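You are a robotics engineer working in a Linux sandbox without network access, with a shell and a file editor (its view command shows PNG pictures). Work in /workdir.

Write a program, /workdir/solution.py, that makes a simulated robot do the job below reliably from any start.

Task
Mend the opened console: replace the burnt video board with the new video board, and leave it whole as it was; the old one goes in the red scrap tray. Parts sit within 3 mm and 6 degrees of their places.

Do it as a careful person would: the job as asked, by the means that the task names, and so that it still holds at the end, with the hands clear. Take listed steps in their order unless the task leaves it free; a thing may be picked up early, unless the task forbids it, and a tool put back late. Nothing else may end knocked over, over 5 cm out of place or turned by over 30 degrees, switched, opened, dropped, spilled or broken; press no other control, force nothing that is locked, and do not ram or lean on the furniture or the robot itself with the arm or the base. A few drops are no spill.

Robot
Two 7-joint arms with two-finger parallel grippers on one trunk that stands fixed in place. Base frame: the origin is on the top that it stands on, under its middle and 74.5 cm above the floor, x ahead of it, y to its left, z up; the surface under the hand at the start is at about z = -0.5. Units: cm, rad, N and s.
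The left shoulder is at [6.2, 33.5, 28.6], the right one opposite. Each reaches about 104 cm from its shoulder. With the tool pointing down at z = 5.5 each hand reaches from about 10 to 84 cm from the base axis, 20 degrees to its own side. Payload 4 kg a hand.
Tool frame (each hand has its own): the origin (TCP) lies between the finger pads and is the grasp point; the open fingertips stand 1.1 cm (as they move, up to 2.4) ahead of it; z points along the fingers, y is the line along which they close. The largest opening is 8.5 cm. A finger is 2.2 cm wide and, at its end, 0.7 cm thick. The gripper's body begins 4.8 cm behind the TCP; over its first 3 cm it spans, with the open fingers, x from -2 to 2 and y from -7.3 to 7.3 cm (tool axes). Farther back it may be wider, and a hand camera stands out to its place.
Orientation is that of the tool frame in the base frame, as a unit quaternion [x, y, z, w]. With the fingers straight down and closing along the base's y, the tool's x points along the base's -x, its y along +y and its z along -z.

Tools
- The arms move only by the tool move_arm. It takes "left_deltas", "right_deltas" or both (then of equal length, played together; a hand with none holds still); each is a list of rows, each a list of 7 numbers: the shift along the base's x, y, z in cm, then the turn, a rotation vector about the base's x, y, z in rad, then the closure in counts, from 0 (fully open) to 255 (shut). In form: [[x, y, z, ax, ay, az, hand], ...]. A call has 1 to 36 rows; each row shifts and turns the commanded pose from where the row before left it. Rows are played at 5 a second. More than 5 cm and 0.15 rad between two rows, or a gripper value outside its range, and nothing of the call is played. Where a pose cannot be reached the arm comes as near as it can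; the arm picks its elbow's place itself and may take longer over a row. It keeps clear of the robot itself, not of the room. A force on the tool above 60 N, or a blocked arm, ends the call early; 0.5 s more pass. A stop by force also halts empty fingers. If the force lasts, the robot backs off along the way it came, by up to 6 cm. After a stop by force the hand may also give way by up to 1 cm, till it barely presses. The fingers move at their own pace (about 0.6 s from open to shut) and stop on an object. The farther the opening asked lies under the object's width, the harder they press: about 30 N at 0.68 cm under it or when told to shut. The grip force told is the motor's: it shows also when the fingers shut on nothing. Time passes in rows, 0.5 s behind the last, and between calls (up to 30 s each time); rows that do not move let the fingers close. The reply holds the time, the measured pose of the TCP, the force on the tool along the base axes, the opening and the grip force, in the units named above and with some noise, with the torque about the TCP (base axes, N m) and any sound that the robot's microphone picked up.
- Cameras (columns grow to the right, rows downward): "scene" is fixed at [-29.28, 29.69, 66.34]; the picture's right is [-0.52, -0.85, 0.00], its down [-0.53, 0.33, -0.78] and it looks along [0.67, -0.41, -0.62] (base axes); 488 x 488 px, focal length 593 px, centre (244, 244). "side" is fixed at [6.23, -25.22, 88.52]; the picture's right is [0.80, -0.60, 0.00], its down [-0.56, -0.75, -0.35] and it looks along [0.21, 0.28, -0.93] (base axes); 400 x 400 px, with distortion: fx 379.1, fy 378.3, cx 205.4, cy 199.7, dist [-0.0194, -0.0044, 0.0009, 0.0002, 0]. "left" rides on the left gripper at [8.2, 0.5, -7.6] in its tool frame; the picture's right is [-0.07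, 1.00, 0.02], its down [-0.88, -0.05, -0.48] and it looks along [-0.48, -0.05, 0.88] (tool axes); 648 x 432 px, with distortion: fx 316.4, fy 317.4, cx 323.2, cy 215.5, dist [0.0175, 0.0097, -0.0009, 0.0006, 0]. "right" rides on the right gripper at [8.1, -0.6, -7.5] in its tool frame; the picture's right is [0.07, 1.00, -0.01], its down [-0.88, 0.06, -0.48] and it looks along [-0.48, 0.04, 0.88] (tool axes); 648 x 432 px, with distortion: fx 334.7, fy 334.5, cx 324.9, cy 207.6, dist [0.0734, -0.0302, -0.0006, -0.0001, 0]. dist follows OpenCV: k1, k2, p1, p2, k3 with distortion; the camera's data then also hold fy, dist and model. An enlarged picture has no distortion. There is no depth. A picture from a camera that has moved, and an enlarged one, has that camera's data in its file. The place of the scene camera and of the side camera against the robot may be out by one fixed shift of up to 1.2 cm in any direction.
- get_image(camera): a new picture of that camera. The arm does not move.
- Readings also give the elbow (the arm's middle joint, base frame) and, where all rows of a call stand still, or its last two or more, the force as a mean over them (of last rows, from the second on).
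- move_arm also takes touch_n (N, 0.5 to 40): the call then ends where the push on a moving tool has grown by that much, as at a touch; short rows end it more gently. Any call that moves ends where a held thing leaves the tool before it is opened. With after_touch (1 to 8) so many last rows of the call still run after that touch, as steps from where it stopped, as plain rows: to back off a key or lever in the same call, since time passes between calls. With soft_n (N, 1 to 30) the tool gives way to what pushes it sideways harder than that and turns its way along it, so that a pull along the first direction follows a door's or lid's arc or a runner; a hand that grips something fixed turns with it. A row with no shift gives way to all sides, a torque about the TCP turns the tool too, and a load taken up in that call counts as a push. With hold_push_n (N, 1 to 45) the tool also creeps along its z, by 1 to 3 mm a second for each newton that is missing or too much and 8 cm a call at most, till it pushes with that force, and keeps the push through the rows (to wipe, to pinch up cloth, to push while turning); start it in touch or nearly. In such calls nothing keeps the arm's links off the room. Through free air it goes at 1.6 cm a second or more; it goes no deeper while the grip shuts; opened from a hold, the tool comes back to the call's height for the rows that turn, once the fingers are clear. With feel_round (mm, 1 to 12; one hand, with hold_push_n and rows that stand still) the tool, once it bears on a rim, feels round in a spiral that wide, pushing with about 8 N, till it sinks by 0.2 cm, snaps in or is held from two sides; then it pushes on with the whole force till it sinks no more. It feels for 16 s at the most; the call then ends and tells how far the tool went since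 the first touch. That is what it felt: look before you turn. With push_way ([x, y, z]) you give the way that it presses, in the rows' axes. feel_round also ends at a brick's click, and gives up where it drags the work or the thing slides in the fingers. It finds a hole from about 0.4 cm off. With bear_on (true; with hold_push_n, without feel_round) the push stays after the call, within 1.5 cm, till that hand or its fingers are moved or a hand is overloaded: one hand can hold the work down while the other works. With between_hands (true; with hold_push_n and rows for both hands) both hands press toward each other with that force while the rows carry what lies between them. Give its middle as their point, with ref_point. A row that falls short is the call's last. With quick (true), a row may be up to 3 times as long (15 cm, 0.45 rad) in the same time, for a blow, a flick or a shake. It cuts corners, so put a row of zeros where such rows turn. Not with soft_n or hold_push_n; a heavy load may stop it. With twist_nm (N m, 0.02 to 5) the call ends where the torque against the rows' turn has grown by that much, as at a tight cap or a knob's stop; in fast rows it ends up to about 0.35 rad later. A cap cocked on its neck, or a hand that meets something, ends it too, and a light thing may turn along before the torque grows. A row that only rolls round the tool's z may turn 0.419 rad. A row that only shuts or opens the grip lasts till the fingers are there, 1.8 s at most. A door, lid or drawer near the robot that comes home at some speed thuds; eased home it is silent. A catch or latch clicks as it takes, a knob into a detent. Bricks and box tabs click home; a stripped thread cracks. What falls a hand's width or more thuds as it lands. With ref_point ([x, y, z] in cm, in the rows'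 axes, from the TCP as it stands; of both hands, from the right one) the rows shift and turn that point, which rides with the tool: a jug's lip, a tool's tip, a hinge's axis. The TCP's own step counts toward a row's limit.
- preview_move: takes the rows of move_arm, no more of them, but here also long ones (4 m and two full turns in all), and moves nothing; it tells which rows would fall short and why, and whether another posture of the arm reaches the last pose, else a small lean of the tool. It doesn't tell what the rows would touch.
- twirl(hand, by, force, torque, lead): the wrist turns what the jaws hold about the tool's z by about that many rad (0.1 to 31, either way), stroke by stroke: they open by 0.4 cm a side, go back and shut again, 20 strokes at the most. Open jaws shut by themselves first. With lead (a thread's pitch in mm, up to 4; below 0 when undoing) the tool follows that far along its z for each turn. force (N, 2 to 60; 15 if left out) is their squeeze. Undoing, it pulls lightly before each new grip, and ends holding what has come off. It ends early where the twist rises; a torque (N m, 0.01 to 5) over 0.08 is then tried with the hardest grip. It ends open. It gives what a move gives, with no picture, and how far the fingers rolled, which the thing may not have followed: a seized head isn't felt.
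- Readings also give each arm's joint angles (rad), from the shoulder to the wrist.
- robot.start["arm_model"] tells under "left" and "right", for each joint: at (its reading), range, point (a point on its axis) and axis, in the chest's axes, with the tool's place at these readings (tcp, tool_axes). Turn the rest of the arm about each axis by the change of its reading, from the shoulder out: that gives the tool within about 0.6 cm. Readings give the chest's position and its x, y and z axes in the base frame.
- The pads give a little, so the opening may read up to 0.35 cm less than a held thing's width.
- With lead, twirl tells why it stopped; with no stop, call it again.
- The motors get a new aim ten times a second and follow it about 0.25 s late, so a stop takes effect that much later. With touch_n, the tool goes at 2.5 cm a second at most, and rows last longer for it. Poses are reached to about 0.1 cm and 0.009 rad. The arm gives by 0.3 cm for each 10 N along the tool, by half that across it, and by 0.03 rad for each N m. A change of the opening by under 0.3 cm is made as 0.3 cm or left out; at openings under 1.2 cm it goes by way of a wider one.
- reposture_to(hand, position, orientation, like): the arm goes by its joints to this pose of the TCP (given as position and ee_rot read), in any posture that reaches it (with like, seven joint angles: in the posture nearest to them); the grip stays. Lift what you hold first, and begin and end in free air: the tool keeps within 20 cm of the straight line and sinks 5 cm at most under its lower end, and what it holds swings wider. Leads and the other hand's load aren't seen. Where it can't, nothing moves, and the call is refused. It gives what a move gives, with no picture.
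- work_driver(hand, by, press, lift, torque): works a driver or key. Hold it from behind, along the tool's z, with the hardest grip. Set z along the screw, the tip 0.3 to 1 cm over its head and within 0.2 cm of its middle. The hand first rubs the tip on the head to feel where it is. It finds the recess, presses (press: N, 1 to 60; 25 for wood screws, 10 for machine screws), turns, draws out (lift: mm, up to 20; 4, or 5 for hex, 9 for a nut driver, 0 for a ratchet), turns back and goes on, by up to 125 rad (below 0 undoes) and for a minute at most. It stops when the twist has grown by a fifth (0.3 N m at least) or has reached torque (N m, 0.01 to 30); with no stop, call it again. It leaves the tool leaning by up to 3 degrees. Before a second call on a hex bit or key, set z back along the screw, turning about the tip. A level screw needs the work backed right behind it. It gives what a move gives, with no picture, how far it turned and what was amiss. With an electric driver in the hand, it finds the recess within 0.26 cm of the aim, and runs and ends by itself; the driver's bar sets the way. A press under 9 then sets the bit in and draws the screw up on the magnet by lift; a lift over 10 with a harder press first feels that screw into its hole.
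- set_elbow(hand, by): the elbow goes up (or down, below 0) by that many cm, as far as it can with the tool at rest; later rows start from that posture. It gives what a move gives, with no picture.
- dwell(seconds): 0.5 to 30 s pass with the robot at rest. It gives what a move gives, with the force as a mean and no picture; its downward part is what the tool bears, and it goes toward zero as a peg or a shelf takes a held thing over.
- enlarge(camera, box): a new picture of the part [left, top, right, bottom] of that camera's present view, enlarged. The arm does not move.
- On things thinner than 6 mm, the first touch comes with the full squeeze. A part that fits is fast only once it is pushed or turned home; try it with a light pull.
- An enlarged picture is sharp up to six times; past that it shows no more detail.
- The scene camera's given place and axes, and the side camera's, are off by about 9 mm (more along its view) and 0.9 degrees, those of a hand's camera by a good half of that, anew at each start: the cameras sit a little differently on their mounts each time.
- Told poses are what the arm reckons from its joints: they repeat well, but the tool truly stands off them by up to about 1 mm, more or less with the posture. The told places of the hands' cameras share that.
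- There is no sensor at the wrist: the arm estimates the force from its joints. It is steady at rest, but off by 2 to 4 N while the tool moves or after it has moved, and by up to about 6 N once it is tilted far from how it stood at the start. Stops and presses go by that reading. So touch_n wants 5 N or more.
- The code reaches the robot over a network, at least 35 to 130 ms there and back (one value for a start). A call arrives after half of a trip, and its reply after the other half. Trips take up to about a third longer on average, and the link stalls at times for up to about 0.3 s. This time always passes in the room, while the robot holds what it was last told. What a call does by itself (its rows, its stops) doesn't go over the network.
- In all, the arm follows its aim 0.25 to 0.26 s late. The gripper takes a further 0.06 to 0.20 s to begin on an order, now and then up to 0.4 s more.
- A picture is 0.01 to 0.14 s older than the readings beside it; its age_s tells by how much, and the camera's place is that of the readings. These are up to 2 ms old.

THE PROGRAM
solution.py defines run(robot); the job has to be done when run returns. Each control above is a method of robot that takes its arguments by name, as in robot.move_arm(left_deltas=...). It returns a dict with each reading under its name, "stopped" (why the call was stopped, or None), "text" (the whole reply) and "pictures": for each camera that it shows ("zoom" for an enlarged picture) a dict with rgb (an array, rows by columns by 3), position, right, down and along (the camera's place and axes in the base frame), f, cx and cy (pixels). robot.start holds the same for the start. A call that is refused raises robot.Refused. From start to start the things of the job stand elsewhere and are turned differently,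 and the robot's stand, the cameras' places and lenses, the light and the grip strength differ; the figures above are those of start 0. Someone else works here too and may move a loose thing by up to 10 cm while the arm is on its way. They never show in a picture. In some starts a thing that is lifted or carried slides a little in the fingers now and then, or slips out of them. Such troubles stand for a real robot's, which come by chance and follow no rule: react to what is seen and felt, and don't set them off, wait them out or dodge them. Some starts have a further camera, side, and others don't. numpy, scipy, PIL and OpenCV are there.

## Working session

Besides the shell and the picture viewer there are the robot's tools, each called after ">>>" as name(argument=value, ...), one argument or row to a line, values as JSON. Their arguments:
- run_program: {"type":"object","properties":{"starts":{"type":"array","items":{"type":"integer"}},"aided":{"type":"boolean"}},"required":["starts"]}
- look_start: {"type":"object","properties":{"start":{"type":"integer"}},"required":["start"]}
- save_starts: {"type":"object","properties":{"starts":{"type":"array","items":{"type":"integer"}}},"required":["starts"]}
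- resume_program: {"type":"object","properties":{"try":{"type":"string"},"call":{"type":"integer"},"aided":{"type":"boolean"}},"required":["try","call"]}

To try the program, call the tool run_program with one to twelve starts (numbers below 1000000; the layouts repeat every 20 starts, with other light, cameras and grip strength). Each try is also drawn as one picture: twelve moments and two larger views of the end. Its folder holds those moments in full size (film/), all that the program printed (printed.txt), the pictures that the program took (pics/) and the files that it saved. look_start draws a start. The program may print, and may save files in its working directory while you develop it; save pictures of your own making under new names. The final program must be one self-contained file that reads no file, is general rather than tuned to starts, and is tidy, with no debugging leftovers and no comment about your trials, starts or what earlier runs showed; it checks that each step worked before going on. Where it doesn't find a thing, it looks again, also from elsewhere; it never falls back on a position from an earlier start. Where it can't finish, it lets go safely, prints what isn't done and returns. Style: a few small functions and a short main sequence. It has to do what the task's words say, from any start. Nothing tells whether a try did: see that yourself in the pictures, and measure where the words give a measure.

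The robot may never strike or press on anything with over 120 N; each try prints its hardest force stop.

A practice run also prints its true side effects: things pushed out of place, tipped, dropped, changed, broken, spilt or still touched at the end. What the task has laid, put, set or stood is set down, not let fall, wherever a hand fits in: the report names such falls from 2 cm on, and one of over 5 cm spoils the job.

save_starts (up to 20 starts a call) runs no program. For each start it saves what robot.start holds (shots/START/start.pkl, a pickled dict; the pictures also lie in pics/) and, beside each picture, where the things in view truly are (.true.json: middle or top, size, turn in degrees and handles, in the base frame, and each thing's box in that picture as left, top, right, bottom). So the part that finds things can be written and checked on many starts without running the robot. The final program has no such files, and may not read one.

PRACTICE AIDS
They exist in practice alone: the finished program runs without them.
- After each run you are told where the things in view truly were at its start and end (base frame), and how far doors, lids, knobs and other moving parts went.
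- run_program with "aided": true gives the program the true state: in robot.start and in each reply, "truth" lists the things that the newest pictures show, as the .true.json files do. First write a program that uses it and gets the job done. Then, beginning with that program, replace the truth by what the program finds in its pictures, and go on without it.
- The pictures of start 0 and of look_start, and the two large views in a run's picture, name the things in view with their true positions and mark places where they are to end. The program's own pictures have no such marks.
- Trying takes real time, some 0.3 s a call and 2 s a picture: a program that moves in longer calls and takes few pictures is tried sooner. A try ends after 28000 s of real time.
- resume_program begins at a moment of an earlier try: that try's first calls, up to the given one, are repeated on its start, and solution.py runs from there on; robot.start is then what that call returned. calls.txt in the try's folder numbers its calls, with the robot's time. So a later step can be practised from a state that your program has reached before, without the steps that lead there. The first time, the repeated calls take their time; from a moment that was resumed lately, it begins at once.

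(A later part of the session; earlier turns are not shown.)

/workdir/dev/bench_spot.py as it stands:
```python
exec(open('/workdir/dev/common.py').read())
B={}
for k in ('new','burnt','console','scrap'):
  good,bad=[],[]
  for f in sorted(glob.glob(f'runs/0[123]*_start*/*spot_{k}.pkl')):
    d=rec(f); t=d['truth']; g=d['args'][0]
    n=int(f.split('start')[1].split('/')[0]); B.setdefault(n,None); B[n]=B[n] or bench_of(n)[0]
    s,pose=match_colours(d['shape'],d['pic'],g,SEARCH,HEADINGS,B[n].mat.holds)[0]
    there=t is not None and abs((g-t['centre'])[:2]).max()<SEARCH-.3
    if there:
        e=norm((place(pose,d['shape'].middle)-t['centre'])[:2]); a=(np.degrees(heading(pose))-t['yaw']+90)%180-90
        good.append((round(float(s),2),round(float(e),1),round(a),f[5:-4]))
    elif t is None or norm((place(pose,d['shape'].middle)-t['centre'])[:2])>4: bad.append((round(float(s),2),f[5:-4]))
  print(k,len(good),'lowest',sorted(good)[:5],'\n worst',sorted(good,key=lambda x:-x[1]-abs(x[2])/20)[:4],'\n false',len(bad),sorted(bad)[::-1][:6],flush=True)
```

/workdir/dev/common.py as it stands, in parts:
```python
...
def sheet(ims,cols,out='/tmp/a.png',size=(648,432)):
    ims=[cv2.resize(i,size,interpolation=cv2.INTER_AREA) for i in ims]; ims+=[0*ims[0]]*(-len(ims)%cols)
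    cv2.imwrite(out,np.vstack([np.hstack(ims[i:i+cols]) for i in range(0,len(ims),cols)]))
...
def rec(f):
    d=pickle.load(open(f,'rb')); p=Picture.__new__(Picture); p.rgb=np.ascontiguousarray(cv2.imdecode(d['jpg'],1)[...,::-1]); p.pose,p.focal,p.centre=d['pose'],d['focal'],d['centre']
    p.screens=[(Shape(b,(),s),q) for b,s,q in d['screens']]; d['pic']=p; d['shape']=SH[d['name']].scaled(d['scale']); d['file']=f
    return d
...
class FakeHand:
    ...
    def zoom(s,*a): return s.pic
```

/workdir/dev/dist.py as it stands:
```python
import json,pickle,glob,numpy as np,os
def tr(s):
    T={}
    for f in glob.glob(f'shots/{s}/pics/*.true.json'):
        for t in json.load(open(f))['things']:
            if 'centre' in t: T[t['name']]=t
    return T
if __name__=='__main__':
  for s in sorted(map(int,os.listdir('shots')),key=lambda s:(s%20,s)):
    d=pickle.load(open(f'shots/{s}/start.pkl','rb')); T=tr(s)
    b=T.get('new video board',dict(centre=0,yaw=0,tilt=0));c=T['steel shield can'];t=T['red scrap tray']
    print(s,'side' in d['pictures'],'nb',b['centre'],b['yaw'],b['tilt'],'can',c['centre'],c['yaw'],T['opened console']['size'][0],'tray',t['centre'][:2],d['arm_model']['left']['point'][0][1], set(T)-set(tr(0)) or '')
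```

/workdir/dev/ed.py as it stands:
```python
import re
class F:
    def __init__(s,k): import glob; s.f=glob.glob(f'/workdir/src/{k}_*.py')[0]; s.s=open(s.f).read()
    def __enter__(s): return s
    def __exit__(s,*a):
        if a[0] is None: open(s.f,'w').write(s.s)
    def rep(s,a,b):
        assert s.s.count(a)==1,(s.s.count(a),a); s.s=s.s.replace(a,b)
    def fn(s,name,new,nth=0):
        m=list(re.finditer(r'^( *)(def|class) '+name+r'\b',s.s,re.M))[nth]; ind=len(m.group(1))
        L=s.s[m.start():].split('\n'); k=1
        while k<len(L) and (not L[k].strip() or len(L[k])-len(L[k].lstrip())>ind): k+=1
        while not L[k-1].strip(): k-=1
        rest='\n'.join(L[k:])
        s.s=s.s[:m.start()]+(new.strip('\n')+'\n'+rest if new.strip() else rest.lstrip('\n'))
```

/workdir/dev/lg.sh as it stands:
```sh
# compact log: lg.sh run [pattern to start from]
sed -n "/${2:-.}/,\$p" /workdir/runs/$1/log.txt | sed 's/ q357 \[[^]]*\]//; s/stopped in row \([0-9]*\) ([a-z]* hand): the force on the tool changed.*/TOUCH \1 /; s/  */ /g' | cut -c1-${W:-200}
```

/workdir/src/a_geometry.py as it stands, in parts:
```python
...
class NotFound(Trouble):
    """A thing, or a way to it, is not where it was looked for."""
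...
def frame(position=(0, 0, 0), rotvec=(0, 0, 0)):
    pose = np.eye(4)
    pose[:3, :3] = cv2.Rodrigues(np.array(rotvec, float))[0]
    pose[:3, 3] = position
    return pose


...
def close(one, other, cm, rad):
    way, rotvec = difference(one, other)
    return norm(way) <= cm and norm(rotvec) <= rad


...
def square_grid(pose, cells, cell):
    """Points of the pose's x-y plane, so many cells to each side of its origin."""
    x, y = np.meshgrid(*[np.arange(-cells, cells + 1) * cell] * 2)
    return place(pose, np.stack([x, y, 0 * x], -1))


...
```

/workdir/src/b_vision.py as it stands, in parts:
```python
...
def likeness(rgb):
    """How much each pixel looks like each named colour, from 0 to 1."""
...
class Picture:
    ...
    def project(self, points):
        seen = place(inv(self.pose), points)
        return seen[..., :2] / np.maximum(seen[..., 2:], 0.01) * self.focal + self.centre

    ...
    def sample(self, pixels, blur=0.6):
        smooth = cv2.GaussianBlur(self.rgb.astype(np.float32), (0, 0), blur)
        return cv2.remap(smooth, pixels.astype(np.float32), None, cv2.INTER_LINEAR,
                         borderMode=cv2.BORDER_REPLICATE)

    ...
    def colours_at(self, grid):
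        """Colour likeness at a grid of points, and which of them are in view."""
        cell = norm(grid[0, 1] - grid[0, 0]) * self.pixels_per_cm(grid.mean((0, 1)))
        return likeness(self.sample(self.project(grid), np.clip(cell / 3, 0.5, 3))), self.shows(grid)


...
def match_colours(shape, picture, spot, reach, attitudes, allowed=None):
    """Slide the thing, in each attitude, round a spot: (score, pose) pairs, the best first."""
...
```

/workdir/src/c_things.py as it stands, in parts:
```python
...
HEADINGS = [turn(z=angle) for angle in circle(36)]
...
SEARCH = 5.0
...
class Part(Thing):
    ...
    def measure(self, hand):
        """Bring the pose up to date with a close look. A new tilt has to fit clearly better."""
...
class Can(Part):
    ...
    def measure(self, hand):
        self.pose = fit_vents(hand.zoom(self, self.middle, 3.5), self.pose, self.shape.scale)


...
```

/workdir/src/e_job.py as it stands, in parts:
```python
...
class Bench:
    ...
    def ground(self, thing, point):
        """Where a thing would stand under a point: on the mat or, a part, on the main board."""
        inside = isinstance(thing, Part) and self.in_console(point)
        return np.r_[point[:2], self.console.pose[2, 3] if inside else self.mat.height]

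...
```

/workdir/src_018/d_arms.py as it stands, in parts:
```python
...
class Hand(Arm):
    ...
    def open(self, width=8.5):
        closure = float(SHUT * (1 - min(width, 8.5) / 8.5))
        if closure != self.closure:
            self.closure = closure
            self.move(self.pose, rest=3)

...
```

>>> run_program(
  starts=[16],
  aided=true,
)

```text
start 16: the program ran to its end; ended at 374 s after 287 calls; force stops 0; side effects: none; picture: runs/019_start16/film.png
truly, at the start (base frame, cm): new video board middle [42.1, -23.2, 1.4], turned 35.0 degrees; steel shield can middle [30.9, -5.6, 3.4], turned -102.0 degrees; red scrap tray top [38.9, 20.0, 1.1], turned 165.0 degrees; video board leaflet middle [63.3, -8.8, 13.3], turned -96.0 degrees; red scrap tray middle [38.9, 20.0, 1.9], turned -15.0 degrees; opened console middle [37.3, -2.1, 3.1], turned -102.0 degrees; teal job board middle [36.2, -6.0, 0.8], turned -96.0 degrees
truly, at the end (base frame, cm): new video board middle [31.0, -5.5, 3.3], turned -103.0 degrees; steel shield can middle [31.0, -5.5, 3.4], turned -103.0 degrees; burnt video board middle [38.2, 19.6, 1.8], turned -67.0 degrees; red scrap tray top [38.9, 20.1, 1.1], turned 165.0 degrees; opened console middle [37.4, -2.1, 3.1], turned -102.0 degrees; teal job board middle [36.3, -5.9, 0.8], turned -96.0 degrees; red scrap tray middle [38.9, 20.1, 1.9], turned -15.0 degrees; video board leaflet middle [63.3, -8.8, 13.3], turned -96.0 degrees
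The console is mended.
calls 287 real 514 s cpu 12
```

>>> run_program(
  starts=[17,20,21,22,23,24,25,26,27,31,38,51],
  aided=true,
)

```text
start 17: the program ran to its end; ended at 341 s after 267 calls; force stops 0; side effects: none; picture: runs/020_start17/film.png
truly, at the start (base frame, cm): new video board middle [37.4, -20.0, 0.9], turned -50.0 degrees; steel shield can middle [32.9, -6.9, 2.8], turned -96.0 degrees; red scrap tray top [40.7, 20.0, 0.6], turned 171.0 degrees; video board leaflet middle [63.9, -10.1, 12.7], turned -98.0 degrees; red scrap tray middle [40.7, 20.0, 1.4], turned -9.0 degrees; opened console middle [38.8, -2.8, 2.5], turned -96.0 degrees; teal job board middle [36.6, -6.9, 0.2], turned -97.0 degrees
truly, at the end (base frame, cm): new video board middle [33.0, -6.7, 2.8], turned -97.0 degrees; steel shield can middle [33.0, -6.7, 2.8], turned -97.0 degrees; burnt video board middle [40.6, 19.8, 1.3], turned -65.0 degrees; red scrap tray top [40.7, 20.0, 0.6], turned 171.0 degrees; opened console middle [39.0, -2.7, 2.5], turned -97.0 degrees; teal job board middle [36.6, -6.8, 0.2], turned -97.0 degrees; video board leaflet middle [63.9, -10.1, 12.7], turned -98.0 degrees; red scrap tray middle [40.7, 20.0, 1.4], turned -9.0 degrees
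The console is mended.
calls 267 real 490 s cpu 9

start 20: the program ran to its end; ended at 1220 s after 994 calls; force stops 0; side effects: none; picture: runs/020_start20/film.png
truly, at the start (base frame, cm): new video board middle [34.0, -19.4, 0.9], turned 41.0 degrees; steel shield can middle [24.6, -7.9, 2.8], turned -75.0 degrees; red scrap tray top [23.5, 19.2, 0.7], turned -81.0 degrees; video board leaflet middle [52.1, 6.6, 12.7], turned -77.0 degrees; opened console middle [28.7, -2.0, 2.5], turned -75.0 degrees; red scrap tray middle [23.5, 19.2, 1.5], turned 99.0 degrees; teal job board middle [26.6, -5.2, 0.2], turned -77.0 degrees
truly, at the end (base frame, cm): new video board middle [24.6, -7.9, 2.8], turned -75.0 degrees; steel shield can middle [24.6, -7.9, 2.8], turned -75.0 degrees; burnt video board middle [22.6, 19.5, 1.3], turned -69.0 degrees; red scrap tray top [23.5, 19.2, 0.7], turned -81.0 degrees; teal job board middle [26.6, -5.2, 0.2], turned -77.0 degrees; opened console middle [28.7, -2.0, 2.5], turned -75.0 degrees; red scrap tray middle [23.5, 19.2, 1.5], turned 99.0 degrees; video board leaflet middle [52.1, 6.6, 12.7], turned -77.0 degrees
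Trouble: the burnt board is not between the fingers.
The console is mended.
calls 994 real 1714 s cpu 338

start 21: the program ran to its end; ended at 480 s after 332 calls; force stops 0; side effects: none; picture: runs/020_start21/film.png
truly, at the start (base frame, cm): new video board middle [41.5, -25.7, 0.8], turned 135.0 degrees; steel shield can middle [30.3, -10.5, 3.0], turned -102.0 degrees; red scrap tray top [40.7, 15.1, 0.4], turned -101.0 degrees; red scrap tray middle [40.7, 15.1, 1.2], turned 79.0 degrees; opened console middle [37.4, -6.5, 2.7], turned -102.0 degrees; teal job board middle [35.4, -7.7, 0.1], turned -101.0 degrees; video board leaflet middle [62.3, -14.5, 12.5], turned -101.0 degrees
truly, at the end (base frame, cm): new video board middle [30.3, -10.5, 2.9], turned -102.0 degrees; steel shield can middle [30.3, -10.5, 3.0], turned -102.0 degrees; burnt video board middle [40.0, 14.7, 1.2], turned -73.0 degrees; red scrap tray top [40.7, 15.1, 0.4], turned -101.0 degrees; opened console middle [37.4, -6.6, 2.7], turned -102.0 degrees; teal job board middle [35.4, -7.7, 0.1], turned -101.0 degrees; red scrap tray middle [40.7, 15.1, 1.2], turned 79.0 degrees; video board leaflet middle [62.3, -14.5, 12.5], turned -101.0 degrees
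The console is mended.
calls 332 real 662 s cpu 23

start 22: the program ran to its end; ended at 328 s after 256 calls; force stops 0; side effects: none; picture: runs/020_start22/film.png
truly, at the start (base frame, cm): new video board middle [37.3, -20.5, 0.9], turned -119.0 degrees; steel shield can middle [31.4, -6.5, 2.5], turned -88.0 degrees; red scrap tray top [38.2, 20.7, 0.2], turned -97.0 degrees; red scrap tray middle [38.2, 20.7, 1.1], turned 83.0 degrees; video board leaflet middle [62.2, -4.6, 12.3], turned -92.0 degrees; opened console middle [37.1, -1.3, 2.2], turned -88.0 degrees; teal job board middle [34.2, -2.5, -0.2], turned -92.0 degrees
truly, at the end (base frame, cm): new video board middle [31.5, -6.5, 2.5], turned -88.0 degrees; steel shield can middle [31.5, -6.5, 2.5], turned -88.0 degrees; burnt video board middle [37.8, 20.2, 0.9], turned -51.0 degrees; red scrap tray top [38.2, 20.7, 0.2], turned -97.0 degrees; opened console middle [37.1, -1.2, 2.2], turned -88.0 degrees; teal job board middle [34.3, -2.4, -0.2], turned -92.0 degrees; video board leaflet middle [62.2, -4.6, 12.3], turned -92.0 degrees; red scrap tray middle [38.2, 20.7, 1.0], turned 83.0 degrees
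The console is mended.
calls 256 real 465 s cpu 8

start 23: the program ran to its end; ended at 339 s after 264 calls; force stops 0; side effects: none; picture: runs/020_start23/film.png
truly, at the start (base frame, cm): new video board middle [38.8, -16.0, 0.8], turned 86.0 degrees; steel shield can middle [31.9, -3.8, 2.9], turned -93.0 degrees; red scrap tray top [42.7, 24.2, 0.5], turned 74.0 degrees; red scrap tray middle [42.7, 24.2, 1.3], turned -106.0 degrees; video board leaflet middle [64.2, -7.2, 12.6], turned -99.0 degrees; opened console middle [38.1, 1.0, 2.6], turned -93.0 degrees; teal job board middle [37.3, -2.8, 0.1], turned -99.0 degrees
truly, at the end (base frame, cm): new video board middle [32.0, -3.8, 2.9], turned -93.0 degrees; steel shield can middle [32.0, -3.8, 2.9], turned -93.0 degrees; burnt video board middle [42.4, 24.2, 1.2], turned -58.0 degrees; red scrap tray top [42.7, 24.2, 0.5], turned 74.0 degrees; opened console middle [38.2, 1.0, 2.6], turned -93.0 degrees; teal job board middle [37.3, -2.8, 0.1], turned -99.0 degrees; video board leaflet middle [64.2, -7.2, 12.6], turned -99.0 degrees; red scrap tray middle [42.7, 24.2, 1.3], turned -106.0 degrees
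The console is mended.
calls 264 real 475 s cpu 10

start 24: the program ran to its end; ended at 366 s after 291 calls; force stops 0; side effects: none; picture: runs/020_start24/film.png
truly, at the start (base frame, cm): new video board middle [47.3, -13.0, 1.5], turned -143.0 degrees; steel shield can middle [31.3, 1.2, 3.7], turned -78.0 degrees; red scrap tray top [32.9, 29.3, 1.1], turned -62.0 degrees; red scrap tray middle [32.9, 29.3, 1.9], turned 118.0 degrees; video board leaflet middle [61.7, 10.3, 13.2], turned -78.0 degrees; opened console middle [36.3, 7.8, 3.3], turned -78.0 degrees; teal job board middle [35.1, 4.5, 0.7], turned -78.0 degrees
truly, at the end (base frame, cm): new video board middle [31.4, 1.3, 3.6], turned -78.0 degrees; steel shield can middle [31.4, 1.3, 3.7], turned -78.0 degrees; burnt video board middle [32.1, 28.5, 1.9], turned -39.0 degrees; red scrap tray top [32.9, 29.3, 1.1], turned -62.0 degrees; red scrap tray middle [32.9, 29.3, 1.9], turned 118.0 degrees; teal job board middle [35.1, 4.5, 0.7], turned -78.0 degrees; opened console middle [36.3, 7.8, 3.3], turned -78.0 degrees; video board leaflet middle [61.7, 10.3, 13.2], turned -78.0 degrees
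Trouble: the burnt board is not between the fingers.
The console is mended.
calls 291 real 525 s cpu 9

start 25: the program ran to its end; ended at 371 s after 306 calls; force stops 0; side effects: none; picture: runs/020_start25/film.png
truly, at the start (base frame, cm): new video board middle [38.2, -23.8, 2.1], turned -11.0 degrees; steel shield can middle [34.6, -8.5, 3.5], turned -81.0 degrees; red scrap tray top [40.7, 21.0, 1.0], turned -107.0 degrees; red scrap tray middle [40.7, 21.0, 1.7], turned 73.0 degrees; video board leaflet middle [64.3, -6.1, 13.1], turned -92.0 degrees; opened console middle [39.8, -2.4, 3.1], turned -81.0 degrees; teal job board middle [37.0, -5.3, 0.6], turned -92.0 degrees
truly, at the end (base frame, cm): new video board middle [34.7, -8.5, 3.4], turned -81.0 degrees; steel shield can middle [34.7, -8.5, 3.5], turned -81.0 degrees; burnt video board middle [40.0, 20.7, 1.7], turned -49.0 degrees; red scrap tray top [40.7, 21.0, 1.0], turned -107.0 degrees; teal job board middle [37.1, -5.3, 0.6], turned -92.0 degrees; opened console middle [39.9, -2.4, 3.1], turned -81.0 degrees; video board leaflet middle [64.3, -6.1, 13.1], turned -92.0 degrees; red scrap tray middle [40.7, 21.0, 1.7], turned 73.0 degrees
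The console is mended.
calls 306 real 525 s cpu 13

start 26: the program ran to its end; ended at 286 s after 225 calls; force stops 0; side effects: none; picture: runs/020_start26/film.png
truly, at the start (base frame, cm): new video board middle [42.0, -20.0, 1.1], turned 146.0 degrees; steel shield can middle [30.4, -4.0, 3.3], turned -104.0 degrees; red scrap tray top [41.3, 20.9, 0.8], turned -9.0 degrees; video board leaflet middle [63.5, -8.8, 12.9], turned -104.0 degrees; red scrap tray middle [41.3, 20.9, 1.5], turned 171.0 degrees; opened console middle [37.6, -0.3, 3.0], turned -104.0 degrees; teal job board middle [36.4, -2.8, 0.4], turned -103.0 degrees
truly, at the end (base frame, cm): new video board middle [42.0, -20.0, 1.1], turned 146.0 degrees; steel shield can middle [30.4, -4.0, 3.3], turned -104.0 degrees; red scrap tray top [41.3, 20.9, 0.8], turned -9.0 degrees; teal job board middle [36.4, -2.8, 0.4], turned -103.0 degrees; opened console middle [37.6, -0.3, 3.0], turned -104.0 degrees; red scrap tray middle [41.3, 20.9, 1.5], turned 171.0 degrees; video board leaflet middle [63.5, -8.8, 12.9], turned -104.0 degrees
Trouble: there is no safe way to get there.
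Trouble: there is no safe way to get there.
Trouble: there is no safe way to get there.
Trouble: there is no safe way to get there.
Trouble: there is no safe way to get there.
Not done: take the shield can off; put the burnt board in the scrap tray; fit the new board; put the shield can back
calls 225 real 278 s cpu 6

start 27: the program ran to its end; ended at 338 s after 254 calls; force stops 0; side effects: none; picture: runs/020_start27/film.png
truly, at the start (base frame, cm): new video board middle [44.0, -17.8, 1.3], turned -16.0 degrees; steel shield can middle [32.9, -5.8, 3.4], turned -94.0 degrees; red scrap tray top [42.0, 19.4, 0.9], turned -108.0 degrees; red scrap tray middle [42.0, 19.4, 1.7], turned 72.0 degrees; opened console middle [39.3, -1.0, 3.1], turned -94.0 degrees; video board leaflet middle [64.8, -6.0, 13.0], turned -95.0 degrees; teal job board middle [37.2, -3.7, 0.5], turned -94.0 degrees
truly, at the end (base frame, cm): new video board middle [32.9, -5.8, 3.4], turned -94.0 degrees; steel shield can middle [32.9, -5.8, 3.4], turned -94.0 degrees; burnt video board middle [41.4, 18.9, 1.6], turned -66.0 degrees; red scrap tray top [42.0, 19.4, 0.9], turned -108.0 degrees; teal job board middle [37.2, -3.6, 0.5], turned -94.0 degrees; opened console middle [39.3, -1.0, 3.1], turned -94.0 degrees; red scrap tray middle [42.0, 19.4, 1.7], turned 72.0 degrees; video board leaflet middle [64.8, -6.0, 13.0], turned -95.0 degrees
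The console is mended.
calls 254 real 489 s cpu 8

start 31: the program ran to its end; ended at 375 s after 273 calls; force stops 0; side effects: none; picture: runs/020_start31/film.png
truly, at the start (base frame, cm): new video board middle [35.3, 1.8, 2.2], turned -54.0 degrees; steel shield can middle [47.5, 8.3, 3.5], turned -164.0 degrees; red scrap tray top [73.6, 10.2, 1.1], turned -165.0 degrees; video board leaflet middle [57.2, -20.3, 13.1], turned -165.0 degrees; opened console middle [54.3, 4.0, 3.2], turned -164.0 degrees; teal job board middle [50.3, 6.1, 0.6], turned -165.0 degrees; red scrap tray middle [73.6, 10.2, 1.9], turned 15.0 degrees
truly, at the end (base frame, cm): new video board middle [47.4, 8.4, 3.5], turned -164.0 degrees; steel shield can middle [47.4, 8.4, 3.5], turned -164.0 degrees; burnt video board middle [73.5, 10.3, 1.8], turned -154.0 degrees; red scrap tray top [73.6, 10.2, 1.1], turned -165.0 degrees; teal job board middle [50.3, 6.1, 0.6], turned -165.0 degrees; opened console middle [54.2, 4.0, 3.2], turned -163.0 degrees; red scrap tray middle [73.6, 10.2, 1.9], turned 15.0 degrees; video board leaflet middle [57.2, -20.3, 13.1], turned -165.0 degrees
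The console is mended.
calls 273 real 559 s cpu 9

start 38: the program ran to its end; ended at 410 s after 317 calls; force stops 0; side effects: none; picture: runs/020_start38/film.png
truly, at the start (base frame, cm): new video board middle [34.9, 0.6, 1.3], turned 9.0 degrees; steel shield can middle [41.3, 16.6, 3.4], turned -152.0 degrees; red scrap tray top [66.6, 25.1, 1.0], turned 102.0 degrees; video board leaflet middle [59.4, -9.9, 13.1], turned -147.0 degrees; teal job board middle [43.0, 12.1, 0.6], turned -146.0 degrees; opened console middle [48.4, 13.7, 3.1], turned -152.0 degrees; red scrap tray middle [66.6, 25.1, 1.9], turned -78.0 degrees
truly, at the end (base frame, cm): new video board middle [41.3, 16.2, 3.3], turned -151.0 degrees; steel shield can middle [41.3, 16.2, 3.4], turned -151.0 degrees; burnt video board middle [66.2, 25.7, 1.7], turned -142.0 degrees; red scrap tray top [66.6, 25.2, 1.0], turned 102.0 degrees; teal job board middle [43.0, 12.1, 0.6], turned -146.0 degrees; opened console middle [48.5, 13.5, 3.1], turned -151.0 degrees; video board leaflet middle [59.4, -9.9, 13.1], turned -147.0 degrees; red scrap tray middle [66.6, 25.2, 1.9], turned -78.0 degrees
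Trouble: the new board is not between the fingers.
The console is mended.
calls 317 real 578 s cpu 12

start 51: the program ran to its end; ended at 422 s after 293 calls; force stops 0; side effects: none; picture: runs/020_start51/film.png
truly, at the start (base frame, cm): new video board middle [35.3, 1.8, 2.2], turned -54.0 degrees; steel shield can middle [47.5, 8.3, 3.5], turned -164.0 degrees; red scrap tray top [73.6, 10.2, 1.1], turned -165.0 degrees; video board leaflet middle [57.2, -20.3, 13.1], turned -165.0 degrees; opened console middle [54.3, 4.0, 3.2], turned -164.0 degrees; teal job board middle [50.3, 6.1, 0.6], turned -165.0 degrees
truly, at the end (base frame, cm): new video board middle [47.6, 8.4, 3.5], turned -164.0 degrees; steel shield can middle [47.6, 8.4, 3.5], turned -164.0 degrees; burnt video board middle [73.7, 10.6, 1.8], turned -154.0 degrees; red scrap tray top [73.6, 10.3, 1.0], turned -165.0 degrees; teal job board middle [50.4, 6.1, 0.6], turned -165.0 degrees; opened console middle [54.4, 4.0, 3.2], turned -164.0 degrees; red scrap tray middle [73.6, 10.3, 1.9], turned 15.0 degrees; video board leaflet middle [57.2, -20.3, 13.1], turned -165.0 degrees
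The console is mended.
calls 293 real 584 s cpu 18
```

```bash
cd /workdir; W=175 sh dev/lg.sh 020_start26 | grep -v " repo " | awk '!/move/ || /TOUCH|heard|stopped/' | head -40; echo; W=150 sh dev/lg.sh 020_start20 "pick_up burnt" | grep -v " repo \|choose\|match" | awk '!/move/ || /TOUCH|heard|stopped/' | head -60
```

```text
 0 0.0 > find console
 1 0.0 match green reach 42 0.74 [30.79 -2.58 1.70] y-100.0 t0.0
 2 0.0 match green reach 42 0.67 [32.22 -3.29 1.70] y-100.0 t0.0
 3 0.0 match green reach 42 0.67 [32.22 -4.72 1.70] y-100.0 t0.0
 4 0.0 match green reach 42 0.66 [32.22 -3.29 1.70] y-100.0 t0.0
 4 0.0 choose best_view 48 room 3.7 0.0s
 10 7.7 match green reach 5.0 0.73 [32.22 -4.00 1.70] y-100.0 t0.0
 10 7.7 SPOT console None => [32.22 -4.00 1.70] y-100.0 t0.0 [] TRUE d [ 1.29 0.19 -0.55] y -104.0 t 0
 11 7.7 > calibrate left
 11 7.7 choose calibrate 32 room 3.9 0.0s
 31 34.0 CAMERA [-0.1 -0.27 -0.32] [30.41 -3.96 2.16] y-103.6 t0.0 1.0617 {'name': 'steel shield can', 'centre': [30.4, -4.0, 3.3], 'size': [5.7, 4.5, 2.2], 'yaw': -104.0, 'ti
 31 34.0 > calibrate right
 31 34.0 choose calibrate 32 room 3.6 0.0s
 31 34.0 choose step_aside 500 room 3.7 0.2s
 57 71.7 CAMERA [ 0.12 -0.7 0.8 ] [30.36 -4.02 2.24] y-104.2 t0.0 1.0599 {'name': 'steel shield can', 'centre': [30.4, -4.0, 3.3], 'size': [5.7, 4.5, 2.2], 'yaw': -104.0, 'til
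 57 71.7 > take_off_can
 57 71.7 > free_place left
 57 71.7 choose best_view 48 room 3.7 0.0s
 57 71.7 choose step_aside 500 room 3.7 0.3s
 71 89.4 choose FAILED free_place 0 None
 71 89.4 TROUBLE in free_place there is no safe way to get there
 71 89.4 TROUBLE in take_off_can there is no safe way to get there
 71 89.4 > empty_hands
 73 91.5 > find_seat
 73 91.5 > find console
 73 91.5 choose best_view 48 room 3.6 0.0s
 73 91.5 choose step_aside 500 room 3.6 0.3s
 88 110.1 match green reach 5.0 0.70 [30.65 -5.31 2.24] y-100.0 t0.0
 88 110.1 SPOT console [30.36 -4.02 2.24] y-104.2 t0.0 => [30.65 -5.31 2.24] y-100.0 t0.0 [] TRUE d [ 0.13 -0.87 0.04] y -104.0 t 0
 88 110.1 choose best_view 48 room 3.8 0.0s
 94 117.3 MEASURE shield can [30.36 -4.02 2.24] y-104.2 t0.0 => [30.36 -4.05 2.25] y-104.2 t0.2 [] TRUE d [-0.04 -0.05 0.07] y -104.0 t 0
 94 117.3 > take_off_can
 94 117.3 > free_place left
 94 117.3 choose best_view 48 room 3.6 0.0s
 94 117.3 choose step_aside 500 room 3.6 0.3s
109 138.4 choose FAILED free_place 0 None
109 138.4 TROUBLE in free_place there is no safe way to get there
109 138.4 TROUBLE in take_off_can there is no safe way to get there
109 138.4 > empty_hands
111 140.8 > find_seat

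108 147.4 > pick_up burnt board
108 147.4 > take_hold left burnt board
115 156.6 MEASURE burnt board [24.62 -7.84 2.10] y-75.2 t0.0 => [24.59 -7.82 2.19] y-75.2 t0.0 [0.88] TRUE d [-0.01 -0.02 0.02] y -75.0 t 0
118 161.8 > pull_out left
118 161.8 > bracing_poses right
125 172.8 move r [ 0. 0. -1.8] -> [29.73, -11.47, 4.44] F [0.2, 0.3, 0.2] w 0.0 TOUCH 9 
130 181.2 move l [-0. -0.03 0.3 ] -> [25.16, -7.9, 6.25] F [0.0, -0.8, 0.5] w 3.0 heard: pop
137 190.6 MEASURE burnt board [24.54 -8.06 3.98] y-75.2 t0.3 => [24.64 -8.03 3.89] y-75.2 t0.3 [0.75] TRUE d [0.05 0.07 0.02] y -75.0 t 0
137 190.6 > carry left
139 193.2 TROUBLE in carry the burnt board is not between the fingers
139 193.2 TROUBLE in scrap_burnt_board the burnt board is not between the fingers
139 193.2 > empty_hands
141 195.7 > find_seat
141 195.7 > find console
151 207.8 SPOT console [24.59 -7.82 1.91] y-75.2 t0.0 => [23.45 -7.45 1.81] y-80.0 t0.0 [] TRUE d [-0.63 0.01 0.01] y -75.0 t 0
157 214.3 MEASURE socket [24.59 -7.82 1.91] y-75.2 t0.0 => [24.63 -7.78 1.77] y-75.3 t0.0 [0.87]
157 214.3 > scrap_burnt_board
157 214.3 > find scrap tray
163 225.1 SPOT scrap tray [23.61 19.12 0.22] y-80.0 t0.0 => [23.61 19.45 0.22] y-80.0 t0.0 [] TRUE d [ 0.11 0.25 -0.08] y 99.0 t 0
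163 225.1 > find burnt board
173 236.5 SPOT burnt board [24.19 0.65 4.41] y-72.3 t0.2 => [23.95 1.12 1.77] y10.0 t0.0 [] TRUE d [-0.85 4.32 -0.4 ] y -73.0 t 14
174 236.5 MEASURE burnt board [23.95 1.12 1.77] y10.0 t0.0 => the burnt board is not where it was expected [0.08 0.05 0.05 0.06 0.08 0.04 0.12 0.13 0.
174 236.5 SPOT burnt board [24.19 0.65 4.41] y-72.3 t0.2 => the burnt board is not where it was expected [0.08 0.05 0.05 0.06 0.08 0.04 0.12 0.13 0.08
185 249.6 SPOT burnt board [24.19 0.65 4.41] y-72.3 t0.2 => [28.25 35.77 0.22] y90.0 t0.0 [] TRUE d [ 3.45 38.97 -1.95] y -73.0 t 14
186 249.6 MEASURE burnt board [28.25 35.77 0.22] y90.0 t0.0 => the burnt board is not where it was expected [0. 0. 0. 0. 0. 0. 0. 0. 0. 0. 0. 0. 0. 0.
186 249.6 SPOT burnt board [24.19 0.65 4.41] y-72.3 t0.2 => the burnt board is not where it was expected [0. 0. 0. 0. 0. 0. 0. 0. 0. 0. 0. 0. 0. 0. 0.
199 269.8 SPOT burnt board [24.19 0.65 4.41] y-72.3 t0.2 => [37.55 -7.65 0.22] y-70.0 t0.0 [] TRUE d [12.75 -4.45 -1.95] y -73.0 t 14
200 269.8 MEASURE burnt board [37.55 -7.65 0.22] y-70.0 t0.0 => the burnt board is not where it was expected [0.2 0.19 0.2 0.16 0.15 0.19 0.19 0.19 0.
200 269.8 SPOT burnt board [24.19 0.65 4.41] y-72.3 t0.2 => the burnt board is not where it was expected [0.2 0.19 0.2 0.16 0.15 0.19 0.19 0.19 0.19 0
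211 284.1 SPOT burnt board [24.19 0.65 4.41] y-72.3 t0.2 => the burnt board is not where it was expected [] TRUE d [-0.61 3.85 2.24] y -73.0 t 14
211 284.1 SPOT burnt board [24.19 0.65 4.41] y-72.3 t0.2 => the burnt board is not where it was expected [] TRUE d [-0.61 3.85 2.24] y -73.0 t 14
220 294.2 SPOT burnt board [24.19 0.65 4.41] y-72.3 t0.2 => the burnt board is not where it was expected [] TRUE d [-0.61 3.85 2.24] y -73.0 t 14
220 294.2 SPOT burnt board [24.19 0.65 4.41] y-72.3 t0.2 => the burnt board is not where it was expected [] TRUE d [-0.61 3.85 2.24] y -73.0 t 14
235 310.9 SPOT burnt board [24.19 0.65 4.41] y-72.3 t0.2 => [28.00 35.65 0.22] y80.0 t0.0 [] TRUE d [ 3.2 38.85 -1.95] y -73.0 t 14
236 310.9 MEASURE burnt board [28.00 35.65 0.22] y80.0 t0.0 => the burnt board is not where it was expected [0. 0. 0. 0. 0. 0. 0. 0. 0. 0. 0. 0. 0. 0.
236 310.9 SPOT burnt board [24.19 0.65 4.41] y-72.3 t0.2 => the burnt board is not where it was expected [0. 0. 0. 0. 0. 0. 0. 0. 0. 0. 0. 0. 0. 0. 0.
246 324.3 SPOT burnt board [24.19 0.65 4.41] y-72.3 t0.2 => [40.35 17.41 0.22] y0.0 t0.0 [] TRUE d [15.55 20.61 -1.95] y -73.0 t 14
247 324.3 MEASURE burnt board [40.35 17.41 0.22] y0.0 t0.0 => the burnt board is not where it was expected [0.05 0.05 0.06 0.05 0.06 0.07 0.06 0.1 0.0
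247 324.3 SPOT burnt board [24.19 0.65 4.41] y-72.3 t0.2 => the burnt board is not where it was expected [0.05 0.05 0.06 0.05 0.06 0.07 0.06 0.1 0.09 
257 335.9 SPOT burnt board [24.19 0.65 4.41] y-72.3 t0.2 => [25.41 5.53 0.22] y-90.0 t0.0 [] TRUE d [ 0.61 8.73 -1.95] y -73.0 t 14
258 335.9 MEASURE burnt board [25.41 5.53 0.22] y-90.0 t0.0 => the burnt board is not where it was expected [0.09 0.09 0.1 0.09 0.07 0.1 0.11 0.18 0.1
258 335.9 SPOT burnt board [24.19 0.65 4.41] y-72.3 t0.2 => the burnt board is not where it was expected [0.09 0.09 0.1 0.09 0.07 0.1 0.11 0.18 0.14 0
267 345.0 SPOT burnt board [24.19 0.65 4.41] y-72.3 t0.2 => [34.94 1.41 0.22] y-160.0 t0.0 [] TRUE d [10.14 4.61 -1.95] y -73.0 t 14
268 345.0 MEASURE burnt board [34.94 1.41 0.22] y-160.0 t0.0 => the burnt board is not where it was expected [0.14 0.48 0.42 0.19 0.22 0.37 0.2 0.15 0
268 345.0 SPOT burnt board [24.19 0.65 4.41] y-72.3 t0.2 => the burnt board is not where it was expected [0.14 0.48 0.42 0.19 0.22 0.37 0.2 0.15 0.2 0
279 357.5 SPOT burnt board [24.19 0.65 4.41] y-72.3 t0.2 => the burnt board is not where it was expected [] TRUE d [-0.61 3.85 2.24] y -73.0 t 14
279 357.5 SPOT burnt board [24.19 0.65 4.41] y-72.3 t0.2 => the burnt board is not where it was expected [] TRUE d [-0.61 3.85 2.24] y -73.0 t 14
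290 368.0 SPOT burnt board [24.19 0.65 4.41] y-72.3 t0.2 => the burnt board is not where it was expected [] TRUE d [-0.61 3.85 2.24] y -73.0 t 14
290 368.0 SPOT burnt board [24.19 0.65 4.41] y-72.3 t0.2 => the burnt board is not where it was expected [] TRUE d [-0.61 3.85 2.24] y -73.0 t 14
300 383.6 SPOT burnt board [24.19 0.65 4.41] y-72.3 t0.2 => [16.35 32.83 0.22] y90.0 t0.0 [] TRUE d [-8.45 36.03 -1.95] y -73.0 t 14
301 383.6 MEASURE burnt board [16.35 32.83 0.22] y90.0 t0.0 => the burnt board is not where it was expected [0. 0. 0. 0. 0. 0. 0. 0.06 0.05 0.08 0.06 
301 383.6 SPOT burnt board [24.19 0.65 4.41] y-72.3 t0.2 => the burnt board is not where it was expected [0. 0. 0. 0. 0. 0. 0. 0.06 0.05 0.08 0.06 0.0
315 399.2 SPOT burnt board [24.19 0.65 4.41] y-72.3 t0.2 => the burnt board is not where it was expected [] TRUE d [-0.61 3.85 2.24] y -73.0 t 14
315 399.2 SPOT burnt board [24.19 0.65 4.41] y-72.3 t0.2 => the burnt board is not where it was expected [] TRUE d [-0.61 3.85 2.24] y -73.0 t 14
328 413.9 SPOT burnt board [24.19 0.65 4.41] y-72.3 t0.2 => the burnt board is not where it was expected [] TRUE d [-0.61 3.85 2.24] y -73.0 t 14
328 413.9 SPOT burnt board [24.19 0.65 4.41] y-72.3 t0.2 => the burnt board is not where it was expected [] TRUE d [-0.61 3.85 2.24] y -73.0 t 14
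338 424.6 SPOT burnt board [24.19 0.65 4.41] y-72.3 t0.2 => the burnt board is not where it was expected [] TRUE d [-0.61 3.85 2.24] y -73.0 t 14
338 424.6 SPOT burnt board [24.19 0.65 4.41] y-72.3 t0.2 => the burnt board is not where it was expected [] TRUE d [-0.61 3.85 2.24] y -73.0 t 14
347 433.5 SPOT burnt board [24.19 0.65 4.41] y-72.3 t0.2 => the burnt board is not where it was expected [] TRUE d [-0.61 3.85 2.24] y -73.0 t 14
347 433.5 SPOT burnt board [24.19 0.65 4.41] y-72.3 t0.2 => the burnt board is not where it was expected [] TRUE d [-0.61 3.85 2.24] y -73.0 t 14
```

```bash
cd /workdir; ls runs/020_start26/pics/*left.png; grep "SPOT burnt" runs/020_start20/log.txt | grep -v "not where" | tail -8 | cut -c1-170; cat > /tmp/t.py <<'E'
exec(open('/workdir/dev/common.py').read())
ims=[]
f=sorted(glob.glob('runs/020_start26/pics/*left.png'))[-1]; im=cv2.imread(f); ims.append(im); c=likeness(im[...,::-1]); ims.append(np.dstack([(c['mat']*255).astype(np.uint8)]*3))
for f in ('151_spot_console','173_spot_burnt'):
    d=rec(f'runs/020_start20/{f}.pkl'); ims.append(d['pic'].rgb[...,::-1].copy())
sheet(ims,2)
l=np.log(cv2.blur(im,(9,9))[::60,::80].astype(float)+8); print((l[...,1]-l[...,2]).round(2)); print((l[...,0]-l[...,1]).round(2))
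E
python /tmp/t.py
```

```text
runs/020_start26/pics/000_left.png
runs/020_start26/pics/003_left.png
runs/020_start26/pics/012_left.png
runs/020_start26/pics/086_left.png
runs/020_start26/pics/131_left.png
runs/020_start26/pics/174_left.png
runs/020_start26/pics/217_left.png
runs/020_start26/pics/258_left.png
799 971.3     SPOT burnt board [24.69 -3.13 2.14] y-73.6 t12.7 => [44.24 -39.42 0.22] y-100.0 t0.0 [] TRUE d [ 19.44 -36.22  -1.95] y -73.0 t 14
810 983.4     SPOT burnt board [24.69 -3.13 2.14] y-73.6 t12.7 => [34.24 -19.41 0.22] y40.0 t0.0 [] TRUE d [  9.44 -16.21  -1.95] y -73.0 t 14
812 983.4     SPOT burnt board [24.69 -3.13 2.14] y-73.6 t12.7 => this is not the burnt board [0.41 0.94] TRUE d [  9.27 -16.12  -1.96] y -73.0 t 14
822 994.6     SPOT burnt board [24.69 -3.13 2.14] y-73.6 t12.7 => [36.47 -8.82 0.22] y-160.0 t0.0 [] TRUE d [11.67 -5.62 -1.95] y -73.0 t 14
833 1006.7     SPOT burnt board [24.69 -3.13 2.14] y-73.6 t12.7 => [24.94 -3.06 1.77] y-70.0 t0.0 [] TRUE d [ 0.14  0.14 -0.4 ] y -73.0 t 14
835 1006.7     SPOT burnt board [24.69 -3.13 2.14] y-73.6 t12.7 => [24.64 -3.17 2.17] y-73.5 t12.7 [0.61 0.61 0.73 0.28 0.3  0.31 0.32 0.73 0.73 0.73 0.44 0.73 0.36 0.73 
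870 1061.5    SPOT burnt board [22.58 19.62 1.16] y-68.0 t11.5 => [22.68 19.89 0.22] y-70.0 t0.0 [] TRUE d [ 0.08  0.39 -0.45] y -69.0 t 0
872 1061.5    SPOT burnt board [22.58 19.62 1.16] y-68.0 t11.5 => [22.61 19.46 0.73] y-69.2 t0.0 [0.95] TRUE d [ 0.01 -0.04  0.05] y -69.0 t 0
[[ 0.46  0.03  0.78  0.41  0.46  0.39  0.4   0.4  -0.16]
 [ 0.49  1.02  0.42  0.73  0.42  0.42  0.41 -0.17 -0.17]
 [ 0.35  0.93  0.71  0.71  0.36  0.45 -0.15 -0.16 -0.18]
 [ 0.    0.63  0.89  0.03  0.35  0.42 -0.16 -0.18 -0.18]
 [-0.15  0.36  0.02  0.7   0.41 -0.17 -0.17 -0.18 -0.18]
 [ 0.45 -0.8   0.05  0.4  -0.17 -0.17  0.08 -0.06 -0.03]
 [-0.18 -0.44 -0.1  -0.04 -0.19 -0.18  0.   -0.07  0.04]
 [ 0.    0.    0.03 -0.19 -0.07 -0.18  0.   -0.05 -0.03]]
[[-0.14 -0.08 -0.53 -0.14 -0.16 -0.14 -0.14 -0.15 -0.25]
 [-0.17 -0.13 -0.34 -0.52 -0.15 -0.13 -0.14 -0.25 -0.25]
 [-0.13 -0.57 -0.54 -0.52 -0.33 -0.15 -0.22 -0.25 -0.27]
 [-0.06 -0.46 -0.57 -0.11 -0.14 -0.14 -0.24 -0.27 -0.26]
 [-1.51 -0.31 -0.09 -0.51 -0.14 -0.26 -0.25 -0.26 -0.27]
 [-0.15 -0.06 -0.13 -0.14 -0.26 -0.25 -0.12 -0.22 -0.14]
 [-0.29 -0.1  -0.19 -0.25 -0.28 -0.28 -0.1  -0.2  -0.08]
 [-0.12 -0.08 -0.12 -0.29 -0.17 -0.28 -0.15 -0.1  -0.15]]
```

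View /tmp/a.png

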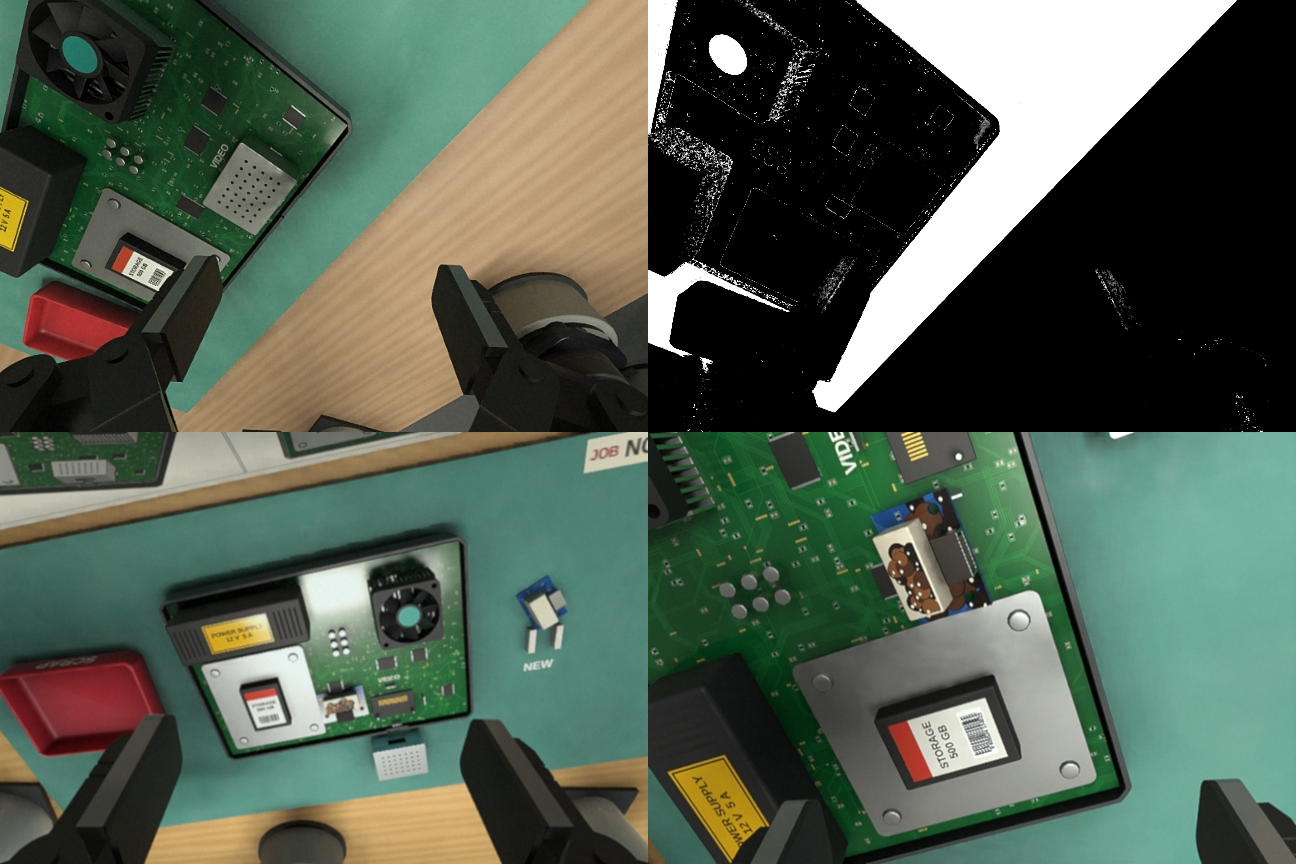

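```bash
cd /workdir; cat > /tmp/e.py <<'E'
import sys; sys.path.insert(0,'/workdir/dev')
from ed import F
with F('c') as f:
    f.fn('spot','''
    def spot(self, hand, ground, allowed=None):
        """Find the thing by its colours, near a point of the ground."""
        picture = hand.zoom(self, ground, self.shape.radius + SEARCH)
        tried = []
        for score, pose in match_colours(self.shape, picture, ground, SEARCH, HEADINGS, allowed):
            if score > self.least_likeness and not any(close(pose, old, 2, np.pi) for old in tried):
                tried.append(pose)
                self.pose = pose
                with suppress(NotFound):
                    return self.confirm(hand)
        raise NotFound(f"the {self.name} is not where it was expected")

    def confirm(self, hand):
        """A large thing is told by its colours alone."""
''')
    f.fn('spot','''
    def confirm(self, hand):
        """The edges have to fit, and only the burnt board's block is mottled on top."""
        self.measure(hand)
        top = square_grid(self.pose @ frame(self.top), 8, 0.13)[5:-5]
        colours, _ = hand.zoom(self, self.middle, self.shape.radius).colours_at(top)
        if (colours["mottled"].mean() > 0.5) != ("blotched" in self.shape.colours):
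            raise NotFound(f"this is not the {self.name}")
''',1)
E
python /tmp/e.py; sed -i "s/^for k in ('new','burnt','console','scrap'):/for k in sys.argv[1:]:/" dev/bench_spot.py; python dev/bench_spot.py burnt; cat > /tmp/t.py <<'E'
exec(open('/workdir/dev/common.py').read())
ims=[]
for f in sorted(glob.glob('runs/0[12]*/*spot_burnt.pkl')):
    d=rec(f); t=d['truth']
    if t is None or abs((d['args'][0]-t['centre'])[:2]).max()>4.7: continue
    g=square_grid(frame(t['centre']),30,.126); c,sh=d['pic'].colours_at(g)
    im=d['pic'].sample(d['pic'].project(g))[...,::-1].astype(np.uint8)
    ims.append(np.hstack([im,(np.dstack([c['blue'],c['mottled'],(c['brown']-c['red']).clip(0)])*255).astype(np.uint8)]))
print(len(ims)); sheet(ims,6,size=(220,110))
E
python /tmp/t.py
```

```text
burnt 43 lowest [(0.47, 0.3, -3, '014_start18/214_spot_burnt'), (0.54, 0.1, 4, '017_start11/196_spot_burnt'), (0.73, 0.7, 4, '020_start31/179_spot_burnt'), (0.74, 0.2, -3, '019_start16/197_spot_burnt'), (0.74, 0.4, -1, '020_start20/870_spot_burnt')] 
 worst [(0.83, 5.1, 73, '020_start20/538_spot_burnt'), (0.86, 4.4, 83, '020_start20/173_spot_burnt'), (0.73, 0.7, 4, '020_start31/179_spot_burnt'), (0.91, 0.6, 4, '017_start11/170_spot_burnt')] 
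 false 65 [(0.86, '020_start20/513_spot_burnt'), (0.81, '020_start20/704_spot_burnt'), (0.8, '020_start20/365_spot_burnt'), (0.73, '014_start18/250_spot_burnt'), (0.7, '020_start20/637_spot_burnt'), (0.7, '020_start20/290_spot_burnt')]
43
```

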